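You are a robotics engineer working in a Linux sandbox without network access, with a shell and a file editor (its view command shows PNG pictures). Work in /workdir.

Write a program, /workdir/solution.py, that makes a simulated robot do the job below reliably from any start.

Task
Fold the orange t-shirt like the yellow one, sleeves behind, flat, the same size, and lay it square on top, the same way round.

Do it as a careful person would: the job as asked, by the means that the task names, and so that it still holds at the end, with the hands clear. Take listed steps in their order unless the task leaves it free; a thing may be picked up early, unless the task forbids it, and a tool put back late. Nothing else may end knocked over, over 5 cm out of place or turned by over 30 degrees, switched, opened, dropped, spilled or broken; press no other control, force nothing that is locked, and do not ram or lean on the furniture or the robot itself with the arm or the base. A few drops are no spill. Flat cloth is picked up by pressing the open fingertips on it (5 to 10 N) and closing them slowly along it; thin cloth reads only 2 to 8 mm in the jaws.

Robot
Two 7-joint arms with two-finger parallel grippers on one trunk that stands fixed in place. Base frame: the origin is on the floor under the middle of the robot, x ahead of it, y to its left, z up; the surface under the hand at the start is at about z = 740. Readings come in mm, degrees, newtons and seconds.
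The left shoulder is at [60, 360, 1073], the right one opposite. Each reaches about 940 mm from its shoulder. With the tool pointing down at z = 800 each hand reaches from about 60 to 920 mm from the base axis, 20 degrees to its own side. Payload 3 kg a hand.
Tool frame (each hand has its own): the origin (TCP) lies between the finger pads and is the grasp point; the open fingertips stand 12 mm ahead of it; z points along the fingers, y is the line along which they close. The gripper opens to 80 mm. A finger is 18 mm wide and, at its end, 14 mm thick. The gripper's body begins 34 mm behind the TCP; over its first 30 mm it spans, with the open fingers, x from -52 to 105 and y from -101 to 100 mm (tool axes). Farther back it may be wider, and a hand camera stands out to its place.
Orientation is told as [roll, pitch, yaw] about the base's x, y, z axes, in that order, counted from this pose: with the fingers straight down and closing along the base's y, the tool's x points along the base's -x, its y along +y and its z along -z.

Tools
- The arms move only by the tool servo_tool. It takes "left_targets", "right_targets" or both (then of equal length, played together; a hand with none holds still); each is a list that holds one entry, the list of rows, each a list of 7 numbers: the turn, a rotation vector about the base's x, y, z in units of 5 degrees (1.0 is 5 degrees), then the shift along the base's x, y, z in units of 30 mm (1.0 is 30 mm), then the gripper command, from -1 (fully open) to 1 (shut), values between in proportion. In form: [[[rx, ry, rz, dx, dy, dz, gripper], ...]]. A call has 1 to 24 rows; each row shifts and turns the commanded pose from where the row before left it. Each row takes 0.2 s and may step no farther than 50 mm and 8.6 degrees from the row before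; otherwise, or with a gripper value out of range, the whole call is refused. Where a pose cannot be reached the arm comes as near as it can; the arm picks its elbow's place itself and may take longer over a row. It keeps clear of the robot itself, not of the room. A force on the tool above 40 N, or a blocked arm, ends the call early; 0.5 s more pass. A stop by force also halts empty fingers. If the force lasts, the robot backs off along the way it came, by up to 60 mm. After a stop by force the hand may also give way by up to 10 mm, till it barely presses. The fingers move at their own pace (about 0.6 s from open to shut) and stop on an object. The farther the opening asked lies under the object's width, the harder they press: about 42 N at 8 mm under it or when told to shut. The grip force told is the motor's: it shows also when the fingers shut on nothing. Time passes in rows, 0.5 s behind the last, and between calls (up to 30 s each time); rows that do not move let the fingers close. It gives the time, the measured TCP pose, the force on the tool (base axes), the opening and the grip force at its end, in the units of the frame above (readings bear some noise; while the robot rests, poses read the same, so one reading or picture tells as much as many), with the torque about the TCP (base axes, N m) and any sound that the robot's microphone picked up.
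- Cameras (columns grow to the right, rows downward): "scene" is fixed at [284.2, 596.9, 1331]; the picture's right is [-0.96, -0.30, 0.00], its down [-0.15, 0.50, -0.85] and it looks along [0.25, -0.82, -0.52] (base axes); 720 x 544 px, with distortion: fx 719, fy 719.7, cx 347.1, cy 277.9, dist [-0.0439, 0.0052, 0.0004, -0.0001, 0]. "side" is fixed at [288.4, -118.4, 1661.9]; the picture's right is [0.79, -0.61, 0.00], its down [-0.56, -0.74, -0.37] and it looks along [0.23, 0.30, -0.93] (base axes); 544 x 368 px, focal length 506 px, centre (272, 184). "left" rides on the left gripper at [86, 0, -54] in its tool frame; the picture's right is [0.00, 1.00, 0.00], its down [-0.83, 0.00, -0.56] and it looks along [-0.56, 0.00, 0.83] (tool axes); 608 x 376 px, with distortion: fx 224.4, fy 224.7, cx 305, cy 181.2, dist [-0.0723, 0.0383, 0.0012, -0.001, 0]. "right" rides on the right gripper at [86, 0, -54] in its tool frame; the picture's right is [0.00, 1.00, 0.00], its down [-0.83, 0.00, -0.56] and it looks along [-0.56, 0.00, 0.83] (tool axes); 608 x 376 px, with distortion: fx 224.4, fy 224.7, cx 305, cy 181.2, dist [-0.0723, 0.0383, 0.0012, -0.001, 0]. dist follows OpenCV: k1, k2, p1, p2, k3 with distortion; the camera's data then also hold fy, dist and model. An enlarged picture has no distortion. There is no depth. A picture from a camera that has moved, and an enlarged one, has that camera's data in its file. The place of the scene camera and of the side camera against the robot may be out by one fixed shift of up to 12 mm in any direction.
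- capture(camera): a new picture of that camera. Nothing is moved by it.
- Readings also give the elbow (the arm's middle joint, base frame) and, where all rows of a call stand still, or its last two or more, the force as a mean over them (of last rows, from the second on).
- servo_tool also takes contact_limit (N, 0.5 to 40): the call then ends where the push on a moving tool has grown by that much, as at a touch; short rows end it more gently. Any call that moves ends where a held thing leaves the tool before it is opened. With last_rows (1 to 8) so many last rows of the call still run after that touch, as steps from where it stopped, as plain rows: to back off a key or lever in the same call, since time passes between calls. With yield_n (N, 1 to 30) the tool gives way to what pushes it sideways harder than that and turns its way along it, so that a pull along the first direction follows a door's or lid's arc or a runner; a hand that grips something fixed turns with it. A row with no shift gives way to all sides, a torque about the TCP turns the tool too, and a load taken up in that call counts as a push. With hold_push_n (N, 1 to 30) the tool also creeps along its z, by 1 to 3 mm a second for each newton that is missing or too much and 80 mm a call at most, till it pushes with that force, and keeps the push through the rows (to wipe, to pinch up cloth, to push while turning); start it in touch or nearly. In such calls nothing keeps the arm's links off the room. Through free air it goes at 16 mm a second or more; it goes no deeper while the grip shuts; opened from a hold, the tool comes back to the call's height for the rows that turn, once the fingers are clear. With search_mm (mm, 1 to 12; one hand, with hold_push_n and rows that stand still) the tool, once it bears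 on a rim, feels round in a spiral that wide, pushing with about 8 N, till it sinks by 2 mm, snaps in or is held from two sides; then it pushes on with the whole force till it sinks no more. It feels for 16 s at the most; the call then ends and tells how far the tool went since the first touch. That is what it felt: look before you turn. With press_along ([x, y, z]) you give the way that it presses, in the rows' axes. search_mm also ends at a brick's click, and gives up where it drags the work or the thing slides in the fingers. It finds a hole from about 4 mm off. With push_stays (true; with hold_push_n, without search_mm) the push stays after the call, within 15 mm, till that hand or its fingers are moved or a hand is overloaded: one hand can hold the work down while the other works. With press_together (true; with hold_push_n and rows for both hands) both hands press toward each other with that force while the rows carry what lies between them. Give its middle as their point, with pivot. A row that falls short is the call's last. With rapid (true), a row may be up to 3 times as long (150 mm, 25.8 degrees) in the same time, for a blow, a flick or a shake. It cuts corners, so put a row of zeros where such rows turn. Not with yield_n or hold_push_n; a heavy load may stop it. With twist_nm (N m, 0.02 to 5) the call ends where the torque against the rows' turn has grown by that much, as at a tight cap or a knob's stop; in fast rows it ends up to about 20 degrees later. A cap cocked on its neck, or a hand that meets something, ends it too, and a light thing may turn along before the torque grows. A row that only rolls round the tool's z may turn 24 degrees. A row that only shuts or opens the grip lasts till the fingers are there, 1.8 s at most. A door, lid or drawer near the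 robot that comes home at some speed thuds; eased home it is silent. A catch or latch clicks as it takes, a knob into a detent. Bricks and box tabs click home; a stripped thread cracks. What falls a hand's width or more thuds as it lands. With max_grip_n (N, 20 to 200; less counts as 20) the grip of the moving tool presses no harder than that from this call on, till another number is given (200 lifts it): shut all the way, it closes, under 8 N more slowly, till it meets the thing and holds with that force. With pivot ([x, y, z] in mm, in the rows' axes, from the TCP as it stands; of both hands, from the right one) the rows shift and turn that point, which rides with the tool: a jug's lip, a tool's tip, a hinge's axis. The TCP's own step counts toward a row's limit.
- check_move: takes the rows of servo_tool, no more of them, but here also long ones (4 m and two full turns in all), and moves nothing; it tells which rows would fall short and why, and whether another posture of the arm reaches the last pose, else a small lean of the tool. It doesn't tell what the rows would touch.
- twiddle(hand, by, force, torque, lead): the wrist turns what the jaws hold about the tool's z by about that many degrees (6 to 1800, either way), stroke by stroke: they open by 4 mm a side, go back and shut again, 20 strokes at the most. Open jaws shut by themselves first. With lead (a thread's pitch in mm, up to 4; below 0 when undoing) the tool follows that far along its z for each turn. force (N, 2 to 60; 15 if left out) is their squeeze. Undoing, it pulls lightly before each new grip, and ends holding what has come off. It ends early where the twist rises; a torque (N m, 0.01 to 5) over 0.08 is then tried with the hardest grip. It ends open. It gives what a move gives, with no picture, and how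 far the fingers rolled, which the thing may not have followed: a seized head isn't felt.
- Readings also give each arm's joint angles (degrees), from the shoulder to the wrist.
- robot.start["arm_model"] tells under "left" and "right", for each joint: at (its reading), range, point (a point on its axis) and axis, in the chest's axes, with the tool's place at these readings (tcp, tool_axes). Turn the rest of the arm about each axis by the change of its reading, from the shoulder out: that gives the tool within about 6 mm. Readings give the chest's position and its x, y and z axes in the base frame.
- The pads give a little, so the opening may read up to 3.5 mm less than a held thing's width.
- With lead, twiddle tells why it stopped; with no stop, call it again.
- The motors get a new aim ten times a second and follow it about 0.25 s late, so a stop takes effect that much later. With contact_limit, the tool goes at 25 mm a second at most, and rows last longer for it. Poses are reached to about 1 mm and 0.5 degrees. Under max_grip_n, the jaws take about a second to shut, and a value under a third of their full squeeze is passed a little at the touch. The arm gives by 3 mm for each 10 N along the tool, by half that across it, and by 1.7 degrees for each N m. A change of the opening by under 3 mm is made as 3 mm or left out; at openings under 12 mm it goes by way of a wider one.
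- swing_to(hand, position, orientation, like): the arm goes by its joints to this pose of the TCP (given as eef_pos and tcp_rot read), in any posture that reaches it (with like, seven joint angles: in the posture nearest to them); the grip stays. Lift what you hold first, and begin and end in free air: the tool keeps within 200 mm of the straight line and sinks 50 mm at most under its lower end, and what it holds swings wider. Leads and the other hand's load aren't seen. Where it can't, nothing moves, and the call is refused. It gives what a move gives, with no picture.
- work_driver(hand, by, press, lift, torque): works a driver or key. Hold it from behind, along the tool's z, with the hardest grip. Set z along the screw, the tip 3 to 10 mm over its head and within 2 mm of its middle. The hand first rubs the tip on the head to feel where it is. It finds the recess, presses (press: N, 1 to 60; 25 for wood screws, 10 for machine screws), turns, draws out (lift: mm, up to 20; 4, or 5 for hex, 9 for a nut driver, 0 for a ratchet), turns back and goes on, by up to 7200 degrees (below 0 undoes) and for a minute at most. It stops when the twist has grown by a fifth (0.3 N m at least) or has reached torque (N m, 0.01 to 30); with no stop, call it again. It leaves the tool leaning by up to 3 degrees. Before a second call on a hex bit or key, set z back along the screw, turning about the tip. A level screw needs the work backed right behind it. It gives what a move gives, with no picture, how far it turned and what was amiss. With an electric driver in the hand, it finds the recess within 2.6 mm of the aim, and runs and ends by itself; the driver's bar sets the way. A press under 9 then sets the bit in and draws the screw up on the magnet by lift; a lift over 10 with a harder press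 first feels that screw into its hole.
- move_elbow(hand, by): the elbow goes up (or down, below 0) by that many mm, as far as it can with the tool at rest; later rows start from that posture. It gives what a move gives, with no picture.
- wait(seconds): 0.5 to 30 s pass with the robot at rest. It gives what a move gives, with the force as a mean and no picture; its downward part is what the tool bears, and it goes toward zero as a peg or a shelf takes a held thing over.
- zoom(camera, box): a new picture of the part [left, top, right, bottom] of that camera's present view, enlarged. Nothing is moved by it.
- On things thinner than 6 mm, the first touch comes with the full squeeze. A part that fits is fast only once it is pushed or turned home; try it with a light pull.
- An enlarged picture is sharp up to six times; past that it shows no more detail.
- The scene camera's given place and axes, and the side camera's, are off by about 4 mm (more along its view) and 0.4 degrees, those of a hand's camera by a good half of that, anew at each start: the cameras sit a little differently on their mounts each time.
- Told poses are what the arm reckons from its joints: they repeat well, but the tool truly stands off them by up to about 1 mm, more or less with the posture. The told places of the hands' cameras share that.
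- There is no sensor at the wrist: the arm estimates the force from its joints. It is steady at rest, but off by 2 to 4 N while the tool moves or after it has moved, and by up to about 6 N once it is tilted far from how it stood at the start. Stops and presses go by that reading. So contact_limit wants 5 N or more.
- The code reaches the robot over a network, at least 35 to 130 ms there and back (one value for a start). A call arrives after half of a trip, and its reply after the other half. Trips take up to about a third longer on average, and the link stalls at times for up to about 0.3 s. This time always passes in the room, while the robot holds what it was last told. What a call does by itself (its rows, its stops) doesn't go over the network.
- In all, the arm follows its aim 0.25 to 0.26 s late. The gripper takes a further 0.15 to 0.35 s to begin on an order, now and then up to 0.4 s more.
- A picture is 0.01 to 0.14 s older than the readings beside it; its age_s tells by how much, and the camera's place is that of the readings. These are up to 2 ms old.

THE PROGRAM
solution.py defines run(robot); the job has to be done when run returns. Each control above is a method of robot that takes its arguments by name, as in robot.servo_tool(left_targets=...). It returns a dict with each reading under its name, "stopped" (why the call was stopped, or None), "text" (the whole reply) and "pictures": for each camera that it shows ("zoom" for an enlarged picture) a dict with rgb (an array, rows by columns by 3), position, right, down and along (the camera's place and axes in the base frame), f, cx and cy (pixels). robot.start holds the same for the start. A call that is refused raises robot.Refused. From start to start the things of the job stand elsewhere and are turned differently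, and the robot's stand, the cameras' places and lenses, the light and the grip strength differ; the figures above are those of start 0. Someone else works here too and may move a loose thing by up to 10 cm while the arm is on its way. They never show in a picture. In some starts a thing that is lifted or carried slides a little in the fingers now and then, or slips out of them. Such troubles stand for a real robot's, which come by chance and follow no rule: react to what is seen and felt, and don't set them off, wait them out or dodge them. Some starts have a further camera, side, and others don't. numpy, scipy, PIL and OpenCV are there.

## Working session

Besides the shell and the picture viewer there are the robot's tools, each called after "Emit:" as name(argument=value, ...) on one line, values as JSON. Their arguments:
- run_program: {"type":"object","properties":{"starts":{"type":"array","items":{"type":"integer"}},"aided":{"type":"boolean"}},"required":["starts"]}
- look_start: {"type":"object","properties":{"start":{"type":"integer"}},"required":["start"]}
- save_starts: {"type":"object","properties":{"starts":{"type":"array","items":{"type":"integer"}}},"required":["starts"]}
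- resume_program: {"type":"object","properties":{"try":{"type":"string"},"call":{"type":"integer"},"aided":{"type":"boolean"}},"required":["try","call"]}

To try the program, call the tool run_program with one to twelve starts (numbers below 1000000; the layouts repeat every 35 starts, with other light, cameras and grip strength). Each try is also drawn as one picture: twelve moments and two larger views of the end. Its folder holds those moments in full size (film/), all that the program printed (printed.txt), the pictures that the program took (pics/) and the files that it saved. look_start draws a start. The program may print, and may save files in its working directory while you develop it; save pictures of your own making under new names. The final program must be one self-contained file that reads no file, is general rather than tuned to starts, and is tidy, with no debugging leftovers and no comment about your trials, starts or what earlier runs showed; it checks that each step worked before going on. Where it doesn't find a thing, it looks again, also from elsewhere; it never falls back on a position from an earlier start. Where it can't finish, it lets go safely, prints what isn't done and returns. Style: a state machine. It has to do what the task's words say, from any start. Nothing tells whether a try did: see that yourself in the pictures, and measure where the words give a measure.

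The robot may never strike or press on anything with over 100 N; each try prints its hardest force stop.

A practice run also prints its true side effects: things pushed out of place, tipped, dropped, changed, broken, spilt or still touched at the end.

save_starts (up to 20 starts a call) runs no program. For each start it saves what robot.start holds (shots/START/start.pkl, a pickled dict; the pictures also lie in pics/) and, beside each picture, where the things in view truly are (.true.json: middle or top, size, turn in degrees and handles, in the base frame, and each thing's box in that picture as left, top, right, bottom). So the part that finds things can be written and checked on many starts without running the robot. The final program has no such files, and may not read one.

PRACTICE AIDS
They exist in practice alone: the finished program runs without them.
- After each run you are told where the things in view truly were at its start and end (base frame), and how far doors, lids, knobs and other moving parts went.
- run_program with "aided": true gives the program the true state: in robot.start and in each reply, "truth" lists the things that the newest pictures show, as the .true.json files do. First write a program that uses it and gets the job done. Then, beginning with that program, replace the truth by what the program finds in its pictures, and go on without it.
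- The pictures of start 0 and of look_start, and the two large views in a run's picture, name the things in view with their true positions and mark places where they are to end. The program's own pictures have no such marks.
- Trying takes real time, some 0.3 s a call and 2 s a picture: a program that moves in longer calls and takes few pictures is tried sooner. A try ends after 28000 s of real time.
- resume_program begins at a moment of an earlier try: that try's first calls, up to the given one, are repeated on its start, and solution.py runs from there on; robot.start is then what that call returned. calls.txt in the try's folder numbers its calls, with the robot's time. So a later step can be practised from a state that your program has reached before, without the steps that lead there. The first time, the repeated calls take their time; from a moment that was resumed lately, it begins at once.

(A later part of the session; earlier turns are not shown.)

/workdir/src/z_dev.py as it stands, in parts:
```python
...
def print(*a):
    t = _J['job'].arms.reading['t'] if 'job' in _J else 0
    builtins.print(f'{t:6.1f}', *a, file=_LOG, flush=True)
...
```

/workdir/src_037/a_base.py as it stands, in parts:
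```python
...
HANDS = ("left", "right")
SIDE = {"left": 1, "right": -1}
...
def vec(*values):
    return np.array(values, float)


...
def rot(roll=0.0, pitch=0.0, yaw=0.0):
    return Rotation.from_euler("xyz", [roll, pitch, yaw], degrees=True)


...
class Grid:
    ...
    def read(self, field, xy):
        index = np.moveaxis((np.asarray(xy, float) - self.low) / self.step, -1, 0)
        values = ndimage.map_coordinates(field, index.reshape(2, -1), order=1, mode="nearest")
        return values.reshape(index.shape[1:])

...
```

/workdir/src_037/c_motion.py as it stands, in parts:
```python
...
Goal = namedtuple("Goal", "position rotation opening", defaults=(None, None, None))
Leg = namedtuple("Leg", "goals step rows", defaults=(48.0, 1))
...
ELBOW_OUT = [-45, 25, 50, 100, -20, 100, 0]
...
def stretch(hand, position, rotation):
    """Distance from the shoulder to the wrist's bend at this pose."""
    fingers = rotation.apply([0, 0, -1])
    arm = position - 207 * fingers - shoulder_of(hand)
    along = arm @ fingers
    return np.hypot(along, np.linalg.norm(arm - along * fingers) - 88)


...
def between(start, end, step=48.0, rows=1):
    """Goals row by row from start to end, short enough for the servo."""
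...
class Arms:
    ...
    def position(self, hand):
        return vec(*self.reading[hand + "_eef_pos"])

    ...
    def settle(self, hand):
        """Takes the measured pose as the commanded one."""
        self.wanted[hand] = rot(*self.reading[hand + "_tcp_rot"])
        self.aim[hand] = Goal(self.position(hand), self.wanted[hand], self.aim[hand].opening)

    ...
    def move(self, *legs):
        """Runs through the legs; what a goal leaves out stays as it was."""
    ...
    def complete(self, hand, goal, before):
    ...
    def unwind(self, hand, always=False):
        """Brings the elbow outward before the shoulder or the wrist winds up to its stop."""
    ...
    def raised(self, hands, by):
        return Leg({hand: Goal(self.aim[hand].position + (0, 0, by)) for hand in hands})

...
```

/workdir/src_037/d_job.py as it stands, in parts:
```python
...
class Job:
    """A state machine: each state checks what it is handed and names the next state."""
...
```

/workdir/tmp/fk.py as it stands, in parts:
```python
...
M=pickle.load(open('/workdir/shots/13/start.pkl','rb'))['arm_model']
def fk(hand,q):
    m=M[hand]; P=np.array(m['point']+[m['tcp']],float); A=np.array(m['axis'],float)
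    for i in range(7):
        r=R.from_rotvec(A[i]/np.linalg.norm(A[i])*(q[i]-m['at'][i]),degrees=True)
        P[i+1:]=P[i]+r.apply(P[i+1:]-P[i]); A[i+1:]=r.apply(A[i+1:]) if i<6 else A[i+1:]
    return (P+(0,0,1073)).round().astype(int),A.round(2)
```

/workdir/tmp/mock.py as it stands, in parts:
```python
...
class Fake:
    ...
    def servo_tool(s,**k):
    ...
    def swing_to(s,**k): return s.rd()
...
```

View /workdir/tmp/b.png

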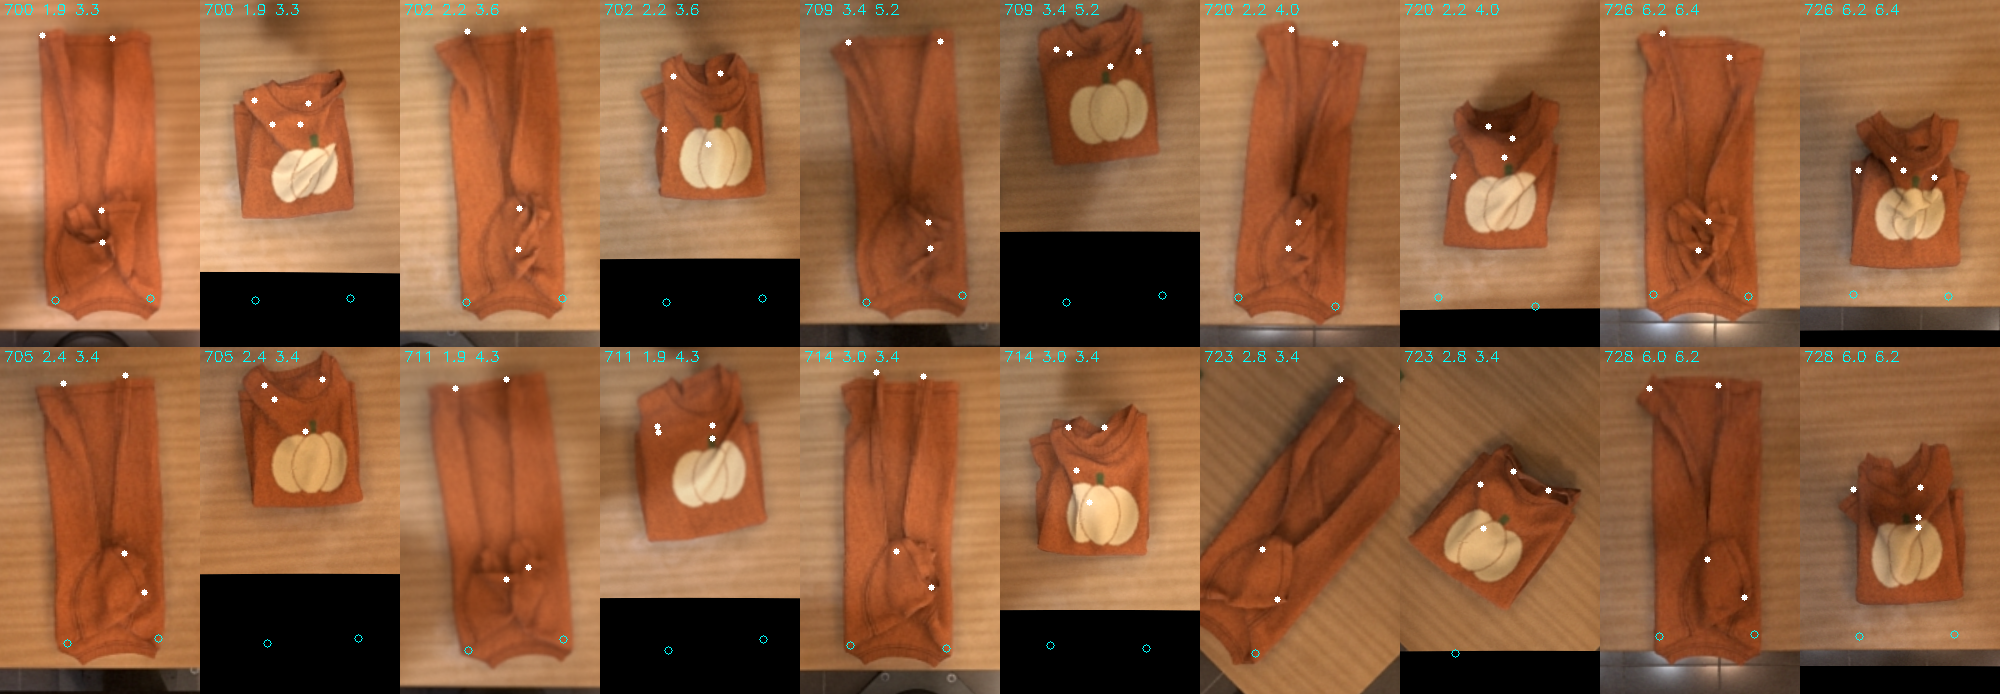

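View /workdir/tmp/a.png

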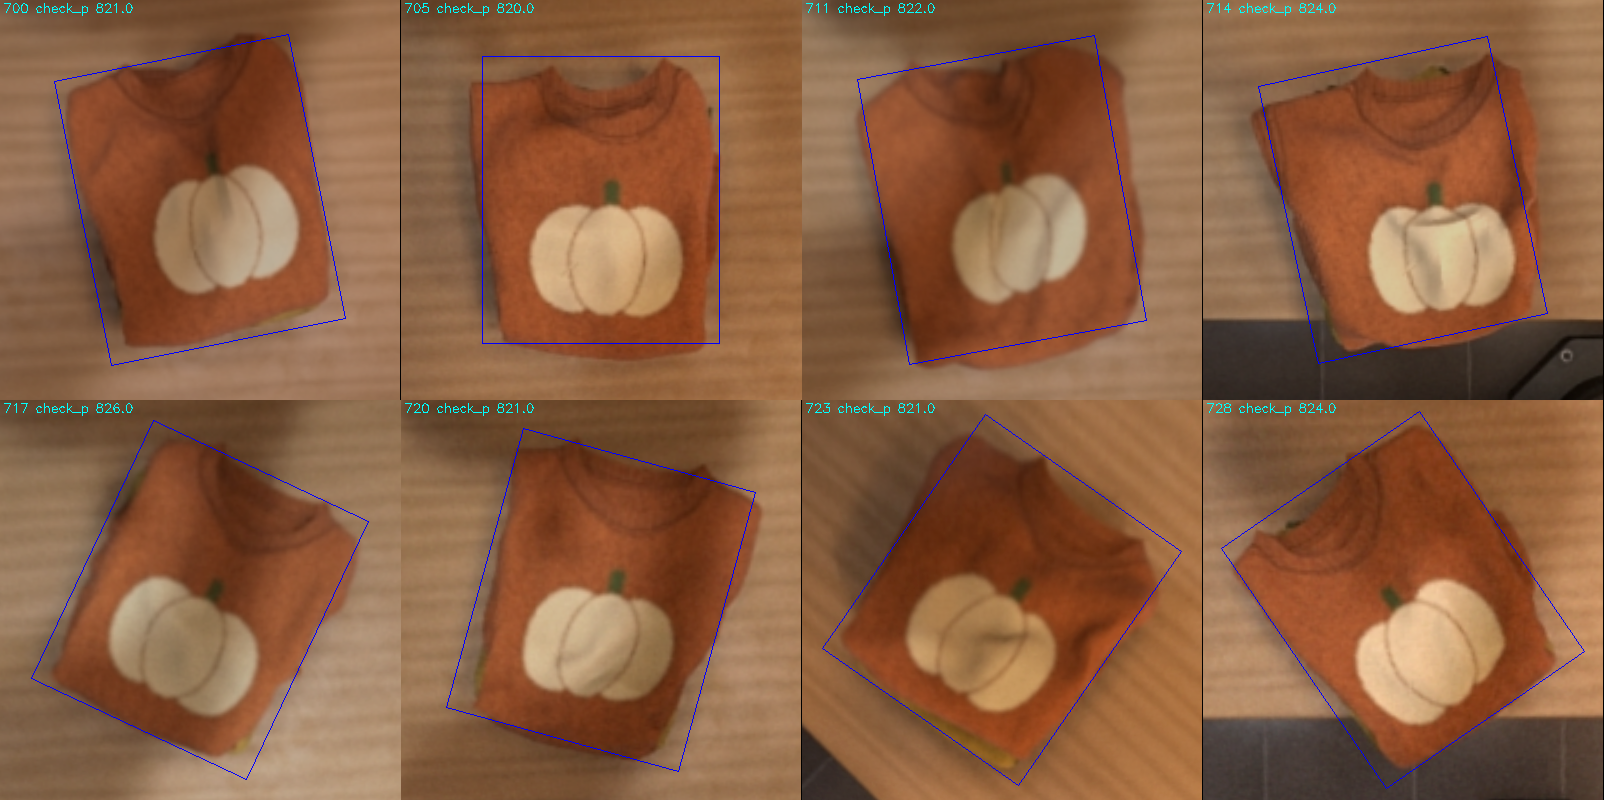

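```bash
cd /workdir && ls runs/037_start731 runs/037_start711; sed -n '95,100p' runs/037_start731/calls.txt | cut -c1-260; sed -n '110,116p' runs/037_start711/calls.txt | cut -c1-260; grep -h '!!' runs/037_start{705,702,717,728}/log.txt | cut -c1-400; ls runs | grep -c .; ls runs | grep ^036; ls *.py tmp/*.py | tr '\n' ' '; grep -l "robot's body" runs/03[0-7]*/log.txt runs/02[5-9]*/log.txt
```

```text
runs/037_start711:
calls.txt
film
film.png
log.txt
looks.pkl
pics
printed.txt
side_b.png
solution.py

runs/037_start731:
calls.txt
film
film.png
log.txt
looks.pkl
pics
printed.txt
solution.py
95 175.1 s capture
96 177.4 s servo_tool
97 178.2 s servo_tool
98 180.7 s servo_tool
99 182.1 s servo_tool
100 182.9 s servo_tool
110 197.1 s servo_tool
111 198.7 s servo_tool
112 201.0 s servo_tool
113 203.8 s servo_tool
114 207.9 s servo_tool
115 208.7 s servo_tool
116 209.4 s servo_tool
 221.0 !! 114 ['stopped (left hand): the force on the tool passed its limit at 40 N (the readings are from after the stop); the commanded pose is now the measured one'] ([380, 306, 850], [-19, 20, 8, 138, 33, 80, -52]) ([477, -31, 896], [-39, 35, 69, 137, -31, 24, -44])
 173.4 !! 98 ['left hand out of reach, approached as far as the arm can: row 17 (row 17: the arm is stretched; short by 17.0 mm and 2.0 degrees)'] ([750, -184, 776], [30, 87, 20, 32, 2, 33, -60]) ([773, -320, 777], [-11, 55, 13, 81, 19, 49, -109])
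 178.0 !! 99 ['left hand out of reach, approached as far as the arm can: row 1 (row 1: the arm is stretched; short by 33.0 mm and 3.0 degrees)'] ([752, -183, 777], [30, 89, 20, 28, 2, 35, -60]) ([791, -319, 780], [-10, 58, 12, 74, 18, 52, -108])
 178.8 !! 100 ['left hand out of reach, approached as far as the arm can: row 2 (row 2: the arm is stretched; short by 18.0 mm and 0.0 degrees)'] ([771, -168, 802], [29, 88, 20, 25, 2, 38, -61]) ([793, -339, 813], [-12, 55, 12, 75, 18, 55, -108])
 184.2 !! 96 ['right hand out of reach, approached as far as the arm can: row 3 (row 3: joint 6 at its end (1 is at the shoulder); short by 7.0 mm and 1.0 degrees)'] ([278, 99, 779], [17, 15, 30, 156, 125, 20, -172]) ([277, -39, 778], [-3, 38, 44, 165, -1, -33, -56])
 254.3 !! 144 ['stopped in row 10 (right hand): the force on the tool passed its limit at 40 N (the readings are from after the stop); the commanded pose is now the m'] ([598, 477, 952], [-11, 9, -1, 126, 0, 45, -13]) ([520, 206, 755], [12, 68, 47, 89, -87, 39, 66])
249
036_start1008
036_start1043
036_start1078
036_start1113
036_start1148
036_start1183
036_start1218
036_start1253
036_start1288
036_start1323
036_start938
036_start973
solution.py tmp/c1.py tmp/c2.py tmp/dz.py tmp/e1.py tmp/e2.py tmp/e3.py tmp/e4.py tmp/e5.py tmp/e6.py tmp/e7.py tmp/ed.py tmp/fk.py tmp/fl.py tmp/geo.py tmp/h1.py tmp/h2.py tmp/h3.py tmp/h4.py tmp/h5.py tmp/h6.py tmp/hp.py tmp/hv.py tmp/lg.py tmp/lib0.py tmp/lib1.py tmp/lib2.py tmp/lk.py tmp/looks.py tmp/m1.py tmp/mock.py tmp/nk.py tmp/ov.py tmp/p1.py tmp/p2.py tmp/p3.py tmp/p4.py tmp/p5.py tmp/p6.py tmp/pl.py tmp/pr.py tmp/q1.py tmp/q2.py tmp/q3.py tmp/q4.py tmp/q5.py tmp/q6.py tmp/rp.py tmp/rv.py tmp/seq.py tmp/sh.py tmp/show.py tmp/sn.py tmp/st.py tmp/sv.py tmp/t1.py tmp/t2.py tmp/t3.py tmp/t4.py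 tmp/t5.py tmp/tail.py tmp/to.py tmp/tv.py tmp/wa.py tmp/wd.py tmp/x10.py tmp/x11.py tmp/x12.py tmp/x15.py tmp/x9.py tmp/x_arc.py tmp/x_push.py runs/034_start679/log.txt
runs/037_start711/log.txt
runs/037_start731/log.txt
```

```bash
cd /workdir && cat tmp/x_arc.py; cat tmp/fk.py | head -40; cat tmp/pl.py; python tmp/pl.py 037; sed -n 1,80p src/a_base.py
```

```text
CASES = [(527, [412, -204], [42, 46, 16, 111, 8, 6, -44], [415, -352], [-17, 20, 17, 153, 61, 19, -154], 0), (527, [412, -204], [42, 46, 16, 111, 8, 6, -44], [415, -352], [-17, 20, 17, 153, 61, 19, -154], 70), (533, [275, 126], [21, 20, 25, 153, 134, 10, -179], [274, -25], [8, 37, 45, 159, 22, -25, -69], 0), (534, [262, 103], [35, 20, 17, 151, 142, 11, -177], [274, -49], [-3, 41, 54, 161, 34, -26, -89], 0), (538, [269, 90], [24, 23, 27, 149, 135, 7, -179], [259, -58], [33, 29, 10, 165, -22, -31, -25], 0), (539, [408, 207], [9, 21, 16, 150, 79, 16, -150], [395, 58], [21, 37, 28, 137, 10, -7, -54], 0), (539, [408, 207], [9, 21, 16, 150, 79, 16, -150], [395, 58], [21, 37, 28, 137, 10, -7, -54], 70), (552, [366, 84], [7, 30, 38, 140, 107, -2, -159], [367, -68], [-8, 37, 49, 152, 38, -14, -96], 0), (552, [366, 84], [7, 30, 38, 140, 107, -2, -159], [367, -68], [-8, 37, 49, 152, 38, -14, -96], 70), (560, [333, 40], [-10, 47, 57, 153, 42, -29, -92], [352, -101], [-23, 46, 62, 149, 75, -17, -148], 0), (568, [277, 129], [23, 18, 23, 154, 135, 14, -179], [285, -16], [1, 42, 50, 157, 25, -26, -79], 0), (569, [256, 98], [39, 18, 14, 153, 147, 15, -177], [276, -44], [-9, 46, 58, 160, 37, -26, -98], 0), (573, [292, 104], [29, 20, 18, 150, 140, 13, -175], [315, -38], [-1, 36, 38, 157, -7, -17, -62], 0), (574, [411, 187], [18, 21, 8, 148, 84, 20, -152], [397, 42], [13, 39, 37, 138, 29, -10, -75], 0), (574, [411, 187], [18,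 21, 8, 148, 84, 20, -152], [397, 42], [13, 39, 37, 138, 29, -10, -75], 70), (587, [368, 74], [11, 29, 33, 141, 106, 4, -156], [369, -68], [-15, 43, 56, 150, 50, -18, -112], 0), (587, [368, 74], [11, 29, 33, 141, 106, 4, -156], [369, -68], [-15, 43, 56, 150, 50, -18, -112], 70), (596, [409, 22], [0, 41, 48, 136, 74, -11, -126], [416, -124], [12, 25, 22, 143, 85, 13, -146], 0), (596, [409, 22], [0, 41, 48, 136, 74, -11, -126], [416, -124], [12, 25, 22, 143, 85, 13, -146], 70), (598, [417, 27], [12, 33, 32, 135, 74, 4, -130], [407, -116], [-9, 35, 45, 139, 104, -3, -162], 0), (598, [417, 27], [12, 33, 32, 135, 74, 4, -130], [407, -116], [-9, 35, 45, 139, 104, -3, -162], 70), (599, [407, 10], [-2, 44, 51, 135, 71, -16, -122], [425, -130], [9, 26, 23, 143, 76, 13, -142], 0), (599, [407, 10], [-2, 44, 51, 135, 71, -16, -122], [425, -130], [9, 26, 23, 143, 76, 13, -142], 70), (601, [317, -35], [21, 35, 22, 146, -31, -16, -26], [307, -178], [20, 20, 22, 153, 127, 4, -172], 0), (605, [302, 71], [15, 26, 34, 145, 124, 6, -175], [283, -70], [-3, 40, 44, 165, 12, -33, -65], 0), (610, [408, 74], [-13, 40, 51, 146, 52, -10, -115], [404, -71], [-5, 37, 47, 139, 84, -5, -142], 0), (610, [408, 74], [-13, 40, 51, 146, 52, -10, -115], [404, -71], [-5, 37, 47, 139, 84, -5, -142], 70), (611, [277, -98], [28, 39, 36, 142, 23, -17, -61], [271, -243], [-8, 15, 32, 166, 115, 17, -180], 0), (616, [258, 45], [40, 22, 18, 145, 148, 10, -178], [274, -96], [14, 23, 34, 150, 131, 8, -181], 0), (619, [268, 30], [-4, 48, 57, 159, 37, -32, -89], [268, -113], [20, 20, 28, 152, 139, 11, -183], 0), (626, [267, -12], [4, 47, 56, 153, 41, -30, -88], [266, -152], [15, 20, 11, 160, -88, 3, 24], 0), (630, [348, 44], [-13, 48, 59, 151, 49, -26, -104], [361, -98], [4, 28, 37, 144, 100, 4, -158], 0), (630, [348, 44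], [-13, 48, 59, 151, 49, -26, -104], [361, -98], [4, 28, 37, 144, 100, 4, -158], 70), (633, [416, 26], [18, 31, 27, 135, 75, 7, -131], [402, -120], [-1, 30, 37, 141, 104, 2, -157], 0), (633, [416, 26], [18, 31, 27, 135, 75, 7, -131], [402, -120], [-1, 30, 37, 141, 104, 2, -157], 70), (637, [411, 85], [27, 26, 13, 140, 95, 14, -144], [414, -62], [-7, 38, 47, 143, 56, -6, -117], 0), (637, [411, 85], [27, 26, 13, 140, 95, 14, -144], [414, -62], [-7, 38, 47, 143, 56, -6, -117], 70), (639, [262, 89], [36, 20, 17, 151, 144, 13, -178], [277, -55], [-10, 44, 56, 162, 31, -27, -92], 0), (640, [273, 83], [29, 21, 23, 150, 134, 12, -175], [266, -62], [-6, 43, 52, 165, 22, -33, -77], 0), (643, [274, 85], [29, 21, 22, 150, 133, 12, -174], [268, -59], [-7, 45, 54, 164, 27, -33, -82], 0), (645, [408, 82], [15, 28, 26, 140, 90, 8, -144], [402, -61], [-9, 39, 50, 143, 62, -9, -120], 0), (645, [408, 82], [15, 28, 26, 140, 90, 8, -144], [402, -61], [-9, 39, 50, 143, 62, -9, -120], 70), (647, [377, 89], [12, 27, 30, 142, 101, 7, -154], [372, -54], [-14, 46, 59, 146, 61, -20, -121], 0), (647, [377, 89], [12, 27, 30, 142, 101, 7, -154], [372, -54], [-14, 46, 59, 146, 61, -20, -121], 70), (651, [264, 44], [14, 34, 33, 164, 2, -32, -46], [280, -96], [13, 24, 34, 149, 129, 8, -182], 0), (665, [357, 28], [31, 29, 21, 134, 128, 4, -160], [381, -116], [-15, 34, 50, 149, 63, -1, -136], 0), (665, [357, 28], [31, 29, 21, 134, 128, 4, -160], [381, -116], [-15, 34, 50, 149, 63, -1, -136], 70), (668, [415, 35], [16, 31, 27, 136, 73, 8, -132], [390, -107], [10, 28, 30, 141, 113, 5, -159], 0), (668, [415, 35], [16, 31, 27, 136, 73, 8, -132], [390, -107], [10, 28, 30, 141, 113, 5, -159], 70), (674, [258, 88], [40, 20, 14, 151, 146, 15, -178], [269, -56], [-13, 50, 59, 161, 38, -31, -101], 0), (675, [285, 71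], [-16, 50, 59, 162, 37, -33, -100], [276, -71], [28, 23, 24, 146, 140, 10, -179], 0), (680, [410, 75], [-12, 38, 50, 145, 53, -7, -118], [402, -64], [11, 31, 33, 137, 98, 3, -149], 0), (680, [410, 75], [-12, 38, 50, 145, 53, -7, -118], [402, -64], [11, 31, 33, 137, 98, 3, -149], 70), (682, [375, 75], [-15, 41, 55, 150, 52, -13, -116], [370, -70], [13, 30, 32, 138, 116, 3, -164], 0), (682, [375, 75], [-15, 41, 55, 150, 52, -13, -116], [370, -70], [13, 30, 32, 138, 116, 3, -164], 70), (749, [430, 140], [17, 25, 13, 142, 78, 18, -146], [410, -3], [2, 41, 44, 140, 41, -14, -90], 0), (749, [430, 140], [17, 25, 13, 142, 78, 18, -146], [410, -3], [2, 41, 44, 140, 41, -14, -90], 70)]
import os, builtins, traceback
_LOG = open('log.txt', 'w')
def print(*a): builtins.print(*a, file=_LOG, flush=True)
_S = int(re.sub(r'\D', '', os.getcwd().split('start')[-1]) or 0)
def _r(x): return np.round(x).astype(int).tolist()
def run(robot):
    job = Job(robot); arms = job.arms
    for name, l, ql, r, qr, pull in CASES[(_S - 938) // 35::12]:
        frame = Frame((vec(*l) + r) / 2, heading_of(vec(*l) - r) - 90)
        for top in (25, 38):
            try:
                for hand in HANDS: arms.unwind(hand)
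                arms.move(abreast(frame, 170, 430 - frame.origin[0], TABLE + 200, 25, 40))
                for hand, q in zip(HANDS, (ql, qr)):
                    g = abreast(frame, 110, 0, TABLE + 70, 25).goals[hand]
                    rr = leaned(hand, g.position, g.rotation, TABLE)
                    arms.reading = robot.swing_to(hand=hand, position=g.position.tolist(), orientation=rr.as_euler('xyz', degrees=True).tolist(), like=q); arms.settle(hand)
                arms.move(abreast(frame, 68, 0, TABLE + 19, 25))
                q0 = [_r(arms.reading[h + '_joint angles'])[4:6] for h in HANDS]
                radius = (377 + min(pull, 24)) / 2
                legs = [abreast(frame, 68, -pull, TABLE + 40, min(top, 32), None, 40)] if pull else []
                legs += [abreast(frame, 68, -pull + radius * (1 - np.cos(a)), TABLE + 25 + 0.8 * radius * np.sin(a) + 10 * a / np.pi, s, None, 49) for a, s in ((np.pi / 3, top), (2 * np.pi / 3, top))]
                legs += [abreast(frame, 68, -pull + radius * 1.7, TABLE + 110, (top + 25) / 2, None, 49)]
                t0 = arms.reading['t']; note = ''
                try: arms.move(*legs)
                except Trouble as e: note = 'FAIL ' + str(e)[:40]
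                print(name, pull, top, q0, [_r(arms.reading[h + '_joint angles'])[4:6] for h in HANDS], round(arms.reading['t'] - t0, 1), note)
            except Exception as e: print(name, pull, top, 'setup', str(e)[:80])
import pickle, numpy as np
from scipy.spatial.transform import Rotation as R
M=pickle.load(open('/workdir/shots/13/start.pkl','rb'))['arm_model']
def fk(hand,q):
    m=M[hand]; P=np.array(m['point']+[m['tcp']],float); A=np.array(m['axis'],float)
    for i in range(7):
        r=R.from_rotvec(A[i]/np.linalg.norm(A[i])*(q[i]-m['at'][i]),degrees=True)
        P[i+1:]=P[i]+r.apply(P[i+1:]-P[i]); A[i+1:]=r.apply(A[i+1:]) if i<6 else A[i+1:]
    return (P+(0,0,1073)).round().astype(int),A.round(2)
import sys,time; sys.path.insert(0,'/workdir/tmp')
from geo import tile,save,ortho,glob,pickle,loadpic
exec(open('src/a_base.py').read()+open('src/b_vision.py').read()+open('src/c_motion.py').read())
ims=[]
for d in sorted(glob.glob(f'runs/{sys.argv[1]}_start*')):
    fs=[f for f in sorted(glob.glob(d+'/pics/*.png')) if not f.split('/')[-1].startswith('000')][:4]
    T=Table([View(loadpic(f)) for f in fs])
    o=np.zeros(T.inland.shape+(3,),'u1'); o[T.inland>0]=(120,90,60); o[T.room<0]=(255,255,255)
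    if hasattr(T,'headroom'): o[T.headroom<0]=(150,150,255)
    def px(p): return ((np.asarray(p)-T.grid.low)/4).astype('i4')
    for pts,c in ((T.shirt,(160,80,0)),(T.pile,(255,255,0))):
        i=px(pts); o[i[:,0],i[:,1]]=c
    out=d.split('start')[1]
    for sd,sides,c in ((-1,(-1,),(0,255,0)),(0,(1,-1),(255,0,255))):
        f=laying_place(T,sd)
        for s in sides:
            q=f.world([(s*240,0),(s*248,-63),(s*185,-215),(-s*23,-260),(-s*90,-290),(-s*100,-130),(-s*240,0)])
            cv2.polylines(o,[px(q)[:,::-1].copy()],True,c)
        out+=f' lay{f.origin.round()} {f.heading}'
    f=folding_place(T); q=f.world([(52,0),(247,105),(195,187),(160,215),(160,430),(-160,430),(-160,215),(-195,187),(-247,105),(-52,0)]); cv2.polylines(o,[px(q)[:,::-1].copy()],True,(0,255,255))
    h=hanging_place(T); cv2.circle(o,tuple(px(h)[::-1].tolist()),4,(255,0,0),-1)
    print(out,'fold',f.origin,f.heading,'hang',h)
    o=o[::-1,::-1][20:,30:-30].copy(); cv2.putText(o,d.split('start')[1],(3,12),0,.45,(0,255,255)); ims.append(o)
save('tmp/a.png',tile(ims,4))
700 lay[710.  40.] 0.0 lay[720.   0.] 0.0 fold [340. -40.] 5.0 hang [550.   0.]
702 lay[ 720. -170.] 0.0 lay[ 730. -220.] 0.0 fold [ 380. -270.] 5.0 hang [ 540. -150.]
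705 lay[620. 130.] 0.0 lay[630. 100.] -5.0 fold [240.  70.] 5.0 hang [550.  20.]
709 lay[630.  90.] 0.0 lay[670.  50.] -5.0 fold [240.  20.] 5.0 hang [550.   0.]
711 lay[660.  40.] 0.0 lay[680.  10.] 0.0 fold [280. -40.] 5.0 hang [550.   0.]
714 lay[670.  90.] 0.0 lay[680.  70.] 0.0 fold [380.  80.] 0.0 hang [550.   0.]
717 lay[640.  40.] 0.0 lay[680.  60.] 0.0 fold [ 360. -150.] 35.0 hang [550.   0.]
720 lay[770.  80.] -5.0 lay[790.  70.] -5.0 fold [480.  50.] -5.0 hang [640.   0.]
723 lay[670.  60.] 20.0 lay[680. -70.] -20.0 fold [420.  90.] -35.0 hang [550. -10.]
726 lay[800.  20.] -15.0 lay[830. -10.] 5.0 fold [500.   0.] 0.0 hang [660.   0.]
728 lay[800.  20.] -10.0 lay[830.  10.] -5.0 fold [500.   0.] 0.0 hang [660.   0.]
731 lay[600. -60.] 0.0 lay[600. -80.] 0.0 fold [ 240. -100.] 0.0 hang [550.   0.]
"""Fold the orange t-shirt like the yellow one and lay it on the pile.

The shirt is hung up by a sleeve and the opposite hem corner, which shakes it out, and is
laid down. It is then taken by the shoulders and drawn flat, face down. Sleeves and sides
are folded onto its back, the collar end is turned over onto the hem, and both hands carry
the packet to the pile. The hand cameras check the outcome of every step.

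Lengths are in mm, angles in degrees, forces in N.
"""
import re
from collections import Counter, namedtuple
from contextlib import suppress

import cv2
import numpy as np
from scipy import ndimage, optimize
from scipy.spatial.transform import Rotation

HANDS = ("left", "right")
SIDE = {"left": 1, "right": -1}
OTHER = {"left": "right", "right": "left"}
HAND_AT = {1: "left", -1: "right"}
TABLE = 740.0
TALL = TABLE + 86

# The flat shirt as (u, d): u across from its middle, d from the collar tips to the hem.
LENGTH = 430.0
HALF_WIDTH = 160.0
SHOULDER = (132.0, 38.0)
YOKE = [(195, 187), (247, 105), SHOULDER, (52, 0), (30, 13), (0, 18),
        (-30, 13), (-52, 0), (-115, 30)]
BODY = [(HALF_WIDTH, 215), (HALF_WIDTH, LENGTH), (-HALF_WIDTH, LENGTH), (-HALF_WIDTH, 215)]
FLANK = BODY[::-1] + YOKE[:3]
NECK = [(70, 9), *YOKE[3:8], (-70, 9)]
SHOULDER_GRIP = (146.0, 67.0)
SLEEVE_GRIP = (230.0, 111.0)
DIAGONAL = (425.0, 525.0)


class Trouble(Exception):
    """A step did not work."""


class Bump(Trouble):
    """A move was stopped by force."""


class Spoilt(Trouble):
    """The shirt lies so that the step cannot be tried again."""


# ---------------------------------------------------------------- geometry

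def vec(*values):
    return np.array(values, float)


def unit(v):
    return np.asarray(v, float) / np.linalg.norm(v)


def rot(roll=0.0, pitch=0.0, yaw=0.0):
    return Rotation.from_euler("xyz", [roll, pitch, yaw], degrees=True)


def heading_of(v):
    return float(np.degrees(np.arctan2(v[1], v[0])))


def direction(heading):
    return vec(np.cos(np.radians(heading)), np.sin(np.radians(heading)))


def wrap(angle, about=0.0, period=360.0):
    return (angle - about + period / 2) % period - period / 2 + about


class Frame:
    """Axes on the table: d runs along the heading and u to the left of it."""
```

```bash
cd /workdir && python - <<'E'
import sys; sys.path.insert(0,'tmp')
from fk import *
exec(open('src/a_base.py').read()+open('src/b_vision.py').read()+open('src/c_motion.py').read())
print(M['left']['range'])
for h,q in (('right',[24,19,3,160,-87,0,27]),('right',[-23,14,40,168,-62,-4,-10]),('left',[-6,39,33,127,-46,24,-20]),('left',[-107,55,71,162,-77,33,-42]),('right',[-3,38,44,165,-1,-33,-56])):
    P,A=fk(h,q); print(h,q,P.tolist(), np.linalg.norm(P[5]-P[1]).round())
E
grep "robot's body" runs/034_start679/log.txt | head -2 | cut -c1-400
grep -h -A7 'state: carry' runs/03[1357]_*/log.txt | grep -B1 'held pinch' -A1 | grep 'pinch call' | cut -c9-150 | head -50
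```

```text
[[-164.0, 164.0], [-99.0, 99.0], [-164.0, 164.0], [6.0, 174.0], [-164.0, 164.0], [-33.0, 179.0], [-209.0, 119.0]]
right [24, 19, 3, 160, -87, 0, 27] [[60, -360, 1073], [60, -360, 1073], [154, -318, 1372], [223, -283, 1345], [300, -236, 962], [300, -236, 962], [265, -153, 857], [266, -151, 757]] 292.0
right [-23, 14, 40, 168, -62, -4, -10] [[60, -360, 1073], [60, -360, 1073], [130, -390, 1380], [208, -365, 1364], [278, -283, 987], [278, -283, 987], [295, -175, 901], [294, -153, 804]] 247.0
left [-6, 39, 33, 127, -46, 24, -20] [[60, 360, 1073], [60, 360, 1073], [258, 381, 1319], [316, 342, 1275], [464, 162, 959], [464, 162, 959], [504, 77, 857], [504, 71, 757]] 464.0
left [-107, 55, 71, 162, -77, 33, -42] [[60, 360, 1073], [60, 360, 1073], [-16, 607, 1254], [54, 645, 1232], [303, 469, 985], [303, 469, 985], [380, 381, 910], [388, 345, 817]] 280.0
right [-3, 38, 44, 165, -1, -33, -56] [[60, -360, 1073], [60, -360, 1073], [254, -370, 1322], [304, -315, 1285], [197, -185, 931], [197, -185, 931], [275, -91, 866], [278, -39, 780]] 264.0
<run_path>.Trouble: stopped in row 1 (left hand): the arm was blocked (arm near the robot's body); the commanded pose is now the measured one
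 pinch call 109 l[493, 53, 762] F7.6 w6.5 q[4, 36, 31, 134, 34, 0, -87] r[514, -98, 760] F6.4 w3.4 q[10, 32, 18, 130, 43, 16, -114]
 pinch call 110 l[554, 12, 761] F6.3 w5.9 q[14, 40, 21, 119, 28, 14, -89] r[552, -147, 760] F3.5 w4.3 q[2, 34, 20, 129, 41, 15, -110]
 pinch call 131 l[471, 143, 762] F8.9 w5.5 q[17, 26, 12, 139, 70, 15, -130] r[472, -11, 761] F6.1 w2.9 q[7, 37, 31, 133, 21, 2, -80]
 pinch call 112 l[565, 83, 760] F8.0 w6.6 q[-16, 46, 38, 124, -22, 13, -58] r[566, -75, 758] F9.6 w7.7 q[4, 39, 24, 123, 26, 14, -93]
 pinch call 117 l[482, 116, 760] F6.7 w7.8 q[27, 28, 7, 137, 52, 10, -101] r[501, -38, 760] F0.1 w2.0 q[0, 39, 34, 130, 29, 8, -100]
 pinch call 111 l[494, 89, 760] F7.5 w5.8 q[24, 30, 9, 134, 38, 12, -97] r[488, -68, 762] F8.6 w5.2 q[-7, 38, 39, 136, 36, 1, -101]
 pinch call 112 l[489, 76, 760] F5.3 w6.0 q[42, 30, -6, 130, 77, 20, -124] r[496, -80, 762] F8.8 w7.2 q[-4, 35, 33, 136, 20, 6, -91]
 pinch call 111 l[515, 65, 765] F4.1 w6.3 q[24, 32, 11, 128, 57, 15, -111] r[518, -90, 759] F5.1 w8.8 q[-1, 36, 29, 132, 28, 9, -98]
 pinch call 113 l[481, 83, 762] F7.7 w5.9 q[-3, 35, 35, 139, 30, 0, -90] r[498, -72, 760] F5.1 w5.3 q[4, 34, 28, 133, 33, 10, -102]
 pinch call 124 l[599, 62, 759] F5.6 w5.6 q[-29, 63, 51, 113, -58, 26, -32] r[609, -86, 758] F4.6 w7.6 q[1, 43, 24, 115, 19, 19, -93]
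 pinch call 125 l[602, 82, 760] F7.1 w6.2 q[-2, 44, 27, 112, -31, 29, -43] r[605, -69, 761] F3.1 w6.8 q[-7, 46, 32, 116, 10, 16, -86]
 pinch call 140 l[448, 55, 758] F8.7 w5.9 q[2, 38, 19, 129, -98, -6, 45] r[503, -89, 756] F6.2 w1.9 q[-10, 38, 34, 132, 6, 16, -98]
 pinch call 110 l[571, 14, 756] F4.7 w7.0 q[13, 43, 19, 113, 24, 23, -99] r[530, -133, 757] F7.4 w7.7 q[5, 33, 23, 132, 58, 6, -110]
 pinch call 111 l[498, 149, 758] F9.9 w7.8 q[-14, 34, 36, 140, 35, 5, -108] r[497, 1, 757] F6.6 w5.1 q[8, 40, 30, 128, 22, 4, -83]
 pinch call 132 l[471, 121, 758] F8.3 w6.0 q[28, 27, 6, 138, 56, 10, -108] r[481, -34, 757] F3.5 w3.1 q[1, 38, 35, 132, 38, 5, -104]
 pinch call 122 l[505, 70, 759] F6.0 w6.5 q[11, 33, 18, 129, -21, 17, -44] r[506, -75, 756] F6.9 w7.9 q[7, 35, 25, 130, 59, 10, -121]
 pinch call 108 l[565, 83, 758] F6.5 w6.8 q[3, 39, 24, 123, 33, 13, -100] r[560, -62, 760] F6.5 w4.8 q[18, 37, 13, 121, 48, 17, -108]
 pinch call 112 l[513, 78, 756] F6.5 w5.3 q[4, 35, 27, 131, 36, 9, -103] r[507, -76, 756] F5.5 w4.1 q[8, 35, 25, 131, 50, 8, -108]
 pinch call 113 l[584, 71, 759] F5.0 w5.9 q[-9, 48, 34, 110, -6, 36, -106] r[489, -49, 756] F9.8 w4.3 q[18, 36, 17, 139, 10, -14, -31]
 pinch call 123 l[614, 69, 757] F4.8 w5.6 q[-27, 62, 48, 112, -42, 22, -49] r[614, -72, 755] F8.5 w2.3 q[4, 44, 22, 113, 31, 19, -100]
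 pinch call 119 l[557, 125, 758] F4.5 w6.5 q[-17, 42, 36, 128, -2, 14, -84] r[542, -24, 756] F3.9 w7.3 q[12, 40, 23, 123, 31, 7, -85]
 pinch call 109 l[502, 71, 759] F5.1 w5.5 q[3, 35, 25, 134, -11, 7, -50] r[515, -80, 760] F10.6 w5.2 q[6, 34, 24, 129, 50, 14, -118]
 pinch call 115 l[575, -192, 757] F5.0 w6.1 q[26, 60, 23, 86, -7, 20, -44] r[587, -342, 759] F8.2 w5.8 q[-8, 33, 6, 125, 39, 32, -133]
 pinch call 123 l[462, 168, 757] F7.9 w3.2 q[-10, 30, 36, 143, 63, 3, -127] r[478, 14, 759] F6.5 w6.3 q[-8, 48, 39, 127, -42, 9, -36]
 pinch call 110 l[475, 129, 760] F9.1 w6.3 q[-59, 82, 69, 136, -99, 55, -4] r[496, -21, 758] F4.7 w6.3 q[4, 39, 32, 128, 33, 10, -102]
 pinch call 111 l[501, 63, 761] F6.6 w6.7 q[-6, 39, 33, 127, -46, 24, -20] r[518, -86, 759] F8.1 w4.3 q[0, 36, 29, 130, 41, 13, -113]
 pinch call 141 l[543, 164, 758] F9.3 w2.3 q[-10, 35, 30, 134, 30, 8, -99] r[559, 5, 756] F4.2 w4.2 q[11, 43, 23, 116, 18, 16, -85]
 pinch call 111 l[505, 100, 758] F5.9 w5.8 q[36, 31, -5, 130, 70, 23, -126] r[496, -55, 757] F6.7 w3.0 q[-4, 39, 33, 135, -1, 1, -66]
 pinch call 115 l[602, 109, 760] F8.3 w6.3 q[-17, 47, 37, 119, -4, 18, -81] r[593, -33, 758] F5.1 w4.0 q[0, 46, 29, 116, 10, 12, -76]
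 pinch call 111 l[574, 75, 762] F6.4 w7.7 q[-6, 45, 31, 113, 0, 34, -109] r[483, -48, 759] F7.6 w6.7 q[29, 35, -3, 136, -46, -15, 22]
 pinch call 123 l[598, 78, 758] F7.4 w5.6 q[16, 40, 11, 116, 40, 21, -104] r[598, -75, 758] F6.4 w7.8 q[-9, 46, 32, 118, -3, 15, -73]
 pinch call 124 l[594, 67, 760] F8.9 w5.3 q[29, 39, 0, 114, 8, 25, -63] r[610, -81, 757] F5.5 w4.6 q[-9, 47, 32, 114, 9, 20, -90]
```

```bash
cd /workdir && cat runs/036_*/log.txt | grep -E '^(626|611|619|601|616|651) ' | sort; cat runs/036_*/log.txt | grep -c FAIL;  cat runs/036_*/log.txt | grep 'FAIL\|setup' | sort | cut -c1-150; cat mk.sh
```

```text
601 0 25 [[-38, -17], [115, 23]] [[-35, 36], [54, 39]] 3.3 
601 0 38 [[-34, -16], [114, 27]] [[-41, 34], [69, 51]] 2.7 
611 0 25 [[22, -16], [109, 25]] [[8, 28], [48, 37]] 2.7 
611 0 38 [[28, -16], [109, 27]] [[6, 23], [62, 46]] 2.8 
616 0 25 [[132, 22], [119, 20]] [[87, 57], [53, 39]] 4.4 
616 0 38 [[140, 14], [119, 24]] [[70, 33], [68, 47]] 3.4 
619 0 25 [[33, -31], [127, 23]] [[5, 21], [59, 38]] 3.3 
619 0 38 [[33, -31], [126, 23]] [[10, 18], [69, 45]] 2.5 
626 0 25 [[38, -28], [-26, -8]] [[9, 22], [11, 23]] 4.8 
626 0 38 [[37, -28], [-26, -9]] [[12, 18], [65, 42]] 5.1 
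651 0 25 [[1, -32], [118, 21]] [[-35, 21], [53, 40]] 3.4 
651 0 38 [[0, -33], [117, 21]] [[-46, 20], [62, 44]] 3.5 
2
538 0 38 setup it found no way there; nothing moved
665 0 25 [[124, 4], [53, -4]] [[148, -33], [18, 37]] 12.2 FAIL a place is out of reach
665 70 25 [[126, 4], [52, -4]] [[149, -33], [5, 36]] 13.7 FAIL a place is out of reach
cd /workdir; cat src/a_base.py src/b_vision.py src/c_motion.py src/d_job.py $@ > solution.py; python -m pyflakes solution.py 2>/dev/null; python -c "exec(compile(open('solution.py').read().replace(\"open('log.txt', 'w')\",'None'),'s','exec'))"
```

```bash
cd /workdir && cat > tmp/x_trap.py <<'E'
import os, builtins, traceback
_LOG = open('log.txt', 'w')
def print(*a): builtins.print(*a, file=_LOG, flush=True)
_S = int(re.sub(r'\D', '', os.getcwd().split('start')[-1]) or 0)
def _r(x): return np.round(x).astype(int).tolist()
def state(arms, h): return (_r(arms.position(h)), _r(arms.reading[h + '_joint angles']), _r(arms.reading[h + '_elbow']))
def put(arms, hand, pos, rr, q):
    arms.reading = arms.robot.swing_to(hand=hand, position=list(map(float, pos)), orientation=rr.as_euler('xyz', degrees=True).tolist(), like=q); arms.settle(hand)
def attempt(arms, hand, leg, tag):
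    rows = between({hand: arms.aim[hand]}, {hand: arms.complete(hand, leg.goals[hand], arms.aim[hand])})
    arms.reading = arms.robot.servo_tool(**{hand + '_targets': [arms.rows(hand, rows)]}); arms.settle(hand)
    m = re.search(r'row \d+: [^)]*', arms.reading['text']); print(' ', tag, m and m.group(0), arms.reading['stopped'], state(arms, hand))
def run(robot):
    job = Job(robot); arms = job.arms; k = (_S - 26) // 35 % 6
    hand, pos, rr, q = (('left', (385, 341, 817), rot(0, -24, 10.4 - 90), [-107, 55, 71, 162, -77, 33, -42]), ('right', (294, -155, 803), rot(0, -29, 85), [-23, 14, 40, 168, -62, -4, -10]))[k % 2]
    for variant in (('up', 'elbow+', 'elbow-'), ('fwd', 'upright', 'check'), ('swing', 'unlean_back', 'elbow+small'))[k // 2]:
      try:
        arms.move(Leg({h: Goal((520, 330 * SIDE[h], 950), rot(), 30) for h in HANDS}))
        arms.unwind(hand, always=True)
        put(arms, hand, vec(*pos) + (25, 0, -5), rr, q); print(variant, 'put', state(arms, hand), round(stretch(hand, vec(*pos), rr)))
        attempt(arms, hand, Leg({hand: Goal(vec(*pos), rr)}), 'in')
        attempt(arms, hand, arms.raised([hand], 70), 'up')
        if variant.startswith('elbow'):
            arms.reading = robot.move_elbow(hand=hand, by={'elbow+': 200, 'elbow-': -150, 'elbow+small': 50}[variant]); arms.settle(hand); print('  ', arms.reading['text'].split('\n')[0][:150], state(arms, hand))
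        if variant == 'fwd': attempt(arms, hand, Leg({hand: Goal(arms.position(hand) + (40, 0, 30))}), 'fwd')
        if variant == 'upright': attempt(arms, hand, Leg({hand: Goal(arms.position(hand), rot(0, 0, -85 * SIDE[hand]))}), 'upright')
        if variant == 'unlean_back': attempt(arms, hand, Leg({hand: Goal(arms.position(hand) + (0, 0, 15), rot(0, 15, 0) * arms.aim[hand].rotation)}), 'back')
        if variant == 'check': print(robot.check_move(**{hand + '_targets': [[[0, 0, 0, 0, 0, 1.2, 0]] * 2]})['text'][:700])
        if variant == 'swing': put(arms, hand, vec(*pos) + (30, 0, 110), rr, ELBOW_OUT); print('  swung', state(arms, hand), arms.reading['t'])
        attempt(arms, hand, arms.raised([hand], 70), 'up again')
        attempt(arms, hand, Leg({hand: Goal(arms.position(hand) + (150, 0, 20))}), 'out')
      except Exception as e: print(variant, 'EXC', str(e)[:200])
E
sh mk.sh tmp/x_trap.py
```

```text
(no output)
```

Emit:
run_program(starts=[26,61,96,131,166,201], aided=true)

```text
start 26: the program ran to its end; ended at 35 s after 23 calls; force stops 0; side effects: none; picture: runs/038_start26/film.png
truly, at the start (base frame, mm): orange t-shirt middle [681.0, -41.0, 768.0], its own corners (two of the hem, then the upper outer ends) [[679.0, 2.0, 742.0], [674.0, -68.0, 741.0], [745.0, -13.0, 751.0], [704.0, 34.0, 741.0]], the middle of its top edge [710.0, 18.0, 754.0], 19% lying open; folded yellow t-shirt middle [735.0, 319.0, 771.0], turned -107.0 degrees; folded green t-shirt middle [742.0, 309.0, 750.0], turned -110.0 degrees
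truly, at the end (base frame, mm): orange t-shirt middle [681.0, -41.0, 768.0], its own corners (two of the hem, then the upper outer ends) [[679.0, 2.0, 742.0], [674.0, -68.0, 741.0], [745.0, -13.0, 751.0], [704.0, 34.0, 741.0]], the middle of its top edge [710.0, 18.0, 754.0], 19% lying open; folded yellow t-shirt middle [735.0, 319.0, 771.0], turned -107.0 degrees; folded green t-shirt middle [742.0, 309.0, 750.0], turned -110.0 degrees

start 61: the program ran to its end; ended at 51 s after 23 calls; force stops 0; side effects: none; picture: runs/038_start61/film.png
truly, at the start (base frame, mm): orange t-shirt middle [681.0, -41.0, 768.0], its own corners (two of the hem, then the upper outer ends) [[679.0, 2.0, 742.0], [674.0, -68.0, 741.0], [745.0, -13.0, 751.0], [704.0, 34.0, 741.0]], the middle of its top edge [710.0, 18.0, 754.0], 19% lying open; folded yellow t-shirt middle [735.0, 319.0, 771.0], turned -107.0 degrees; folded green t-shirt middle [742.0, 309.0, 750.0], turned -110.0 degrees
truly, at the end (base frame, mm): orange t-shirt middle [681.0, -41.0, 768.0], its own corners (two of the hem, then the upper outer ends) [[679.0, 2.0, 742.0], [674.0, -68.0, 741.0], [745.0, -13.0, 751.0], [704.0, 34.0, 741.0]], the middle of its top edge [710.0, 18.0, 754.0], 19% lying open; folded yellow t-shirt middle [735.0, 319.0, 771.0], turned -107.0 degrees; folded green t-shirt middle [742.0, 309.0, 750.0], turned -110.0 degrees

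start 96: the program ran to its end; ended at 36 s after 24 calls; force stops 0; side effects: none; picture: runs/038_start96/film.png
truly, at the start (base frame, mm): orange t-shirt middle [681.0, -41.0, 768.0], its own corners (two of the hem, then the upper outer ends) [[679.0, 2.0, 742.0], [674.0, -68.0, 741.0], [745.0, -13.0, 751.0], [704.0, 34.0, 741.0]], the middle of its top edge [710.0, 18.0, 754.0], 19% lying open; folded yellow t-shirt middle [735.0, 319.0, 771.0], turned -107.0 degrees; folded green t-shirt middle [742.0, 309.0, 750.0], turned -110.0 degrees
truly, at the end (base frame, mm): orange t-shirt middle [681.0, -41.0, 768.0], its own corners (two of the hem, then the upper outer ends) [[679.0, 2.0, 742.0], [674.0, -68.0, 741.0], [745.0, -13.0, 751.0], [704.0, 34.0, 741.0]], the middle of its top edge [710.0, 18.0, 754.0], 19% lying open; folded yellow t-shirt middle [735.0, 319.0, 771.0], turned -107.0 degrees; folded green t-shirt middle [742.0, 309.0, 750.0], turned -110.0 degrees

start 131: the program ran to its end; ended at 47 s after 24 calls; force stops 0; side effects: none; picture: runs/038_start131/film.png
truly, at the start (base frame, mm): orange t-shirt middle [681.0, -41.0, 768.0], its own corners (two of the hem, then the upper outer ends) [[679.0, 2.0, 742.0], [674.0, -68.0, 741.0], [745.0, -13.0, 751.0], [704.0, 34.0, 741.0]], the middle of its top edge [710.0, 18.0, 754.0], 19% lying open; folded yellow t-shirt middle [735.0, 319.0, 771.0], turned -107.0 degrees; folded green t-shirt middle [742.0, 309.0, 750.0], turned -110.0 degrees
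truly, at the end (base frame, mm): orange t-shirt middle [681.0, -41.0, 768.0], its own corners (two of the hem, then the upper outer ends) [[679.0, 2.0, 742.0], [674.0, -68.0, 741.0], [745.0, -13.0, 751.0], [704.0, 34.0, 741.0]], the middle of its top edge [710.0, 18.0, 754.0], 19% lying open; folded yellow t-shirt middle [735.0, 319.0, 771.0], turned -107.0 degrees; folded green t-shirt middle [742.0, 309.0, 750.0], turned -110.0 degrees

start 166: the program ran to its end; ended at 39 s after 24 calls; force stops 0; side effects: none; picture: runs/038_start166/film.png
truly, at the start (base frame, mm): orange t-shirt middle [681.0, -41.0, 768.0], its own corners (two of the hem, then the upper outer ends) [[679.0, 2.0, 742.0], [674.0, -68.0, 741.0], [745.0, -13.0, 751.0], [704.0, 34.0, 741.0]], the middle of its top edge [710.0, 18.0, 754.0], 19% lying open; folded yellow t-shirt middle [735.0, 319.0, 771.0], turned -107.0 degrees; folded green t-shirt middle [742.0, 309.0, 750.0], turned -110.0 degrees
truly, at the end (base frame, mm): orange t-shirt middle [681.0, -41.0, 768.0], its own corners (two of the hem, then the upper outer ends) [[679.0, 2.0, 742.0], [674.0, -68.0, 741.0], [745.0, -13.0, 751.0], [704.0, 34.0, 741.0]], the middle of its top edge [710.0, 18.0, 754.0], 19% lying open; folded yellow t-shirt middle [735.0, 319.0, 771.0], turned -107.0 degrees; folded green t-shirt middle [742.0, 309.0, 750.0], turned -110.0 degrees

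start 201: the program ran to its end; ended at 57 s after 24 calls; force stops 0; side effects: none; picture: runs/038_start201/film.png
truly, at the start (base frame, mm): orange t-shirt middle [681.0, -41.0, 768.0], its own corners (two of the hem, then the upper outer ends) [[679.0, 2.0, 742.0], [674.0, -68.0, 741.0], [745.0, -13.0, 751.0], [704.0, 34.0, 741.0]], the middle of its top edge [710.0, 18.0, 754.0], 19% lying open; folded yellow t-shirt middle [735.0, 319.0, 771.0], turned -107.0 degrees; folded green t-shirt middle [742.0, 309.0, 750.0], turned -110.0 degrees
truly, at the end (base frame, mm): orange t-shirt middle [681.0, -41.0, 768.0], its own corners (two of the hem, then the upper outer ends) [[679.0, 2.0, 742.0], [674.0, -68.0, 741.0], [745.0, -13.0, 751.0], [704.0, 34.0, 741.0]], the middle of its top edge [710.0, 18.0, 754.0], 19% lying open; folded yellow t-shirt middle [735.0, 319.0, 771.0], turned -107.0 degrees; folded green t-shirt middle [742.0, 309.0, 750.0], turned -110.0 degrees
```

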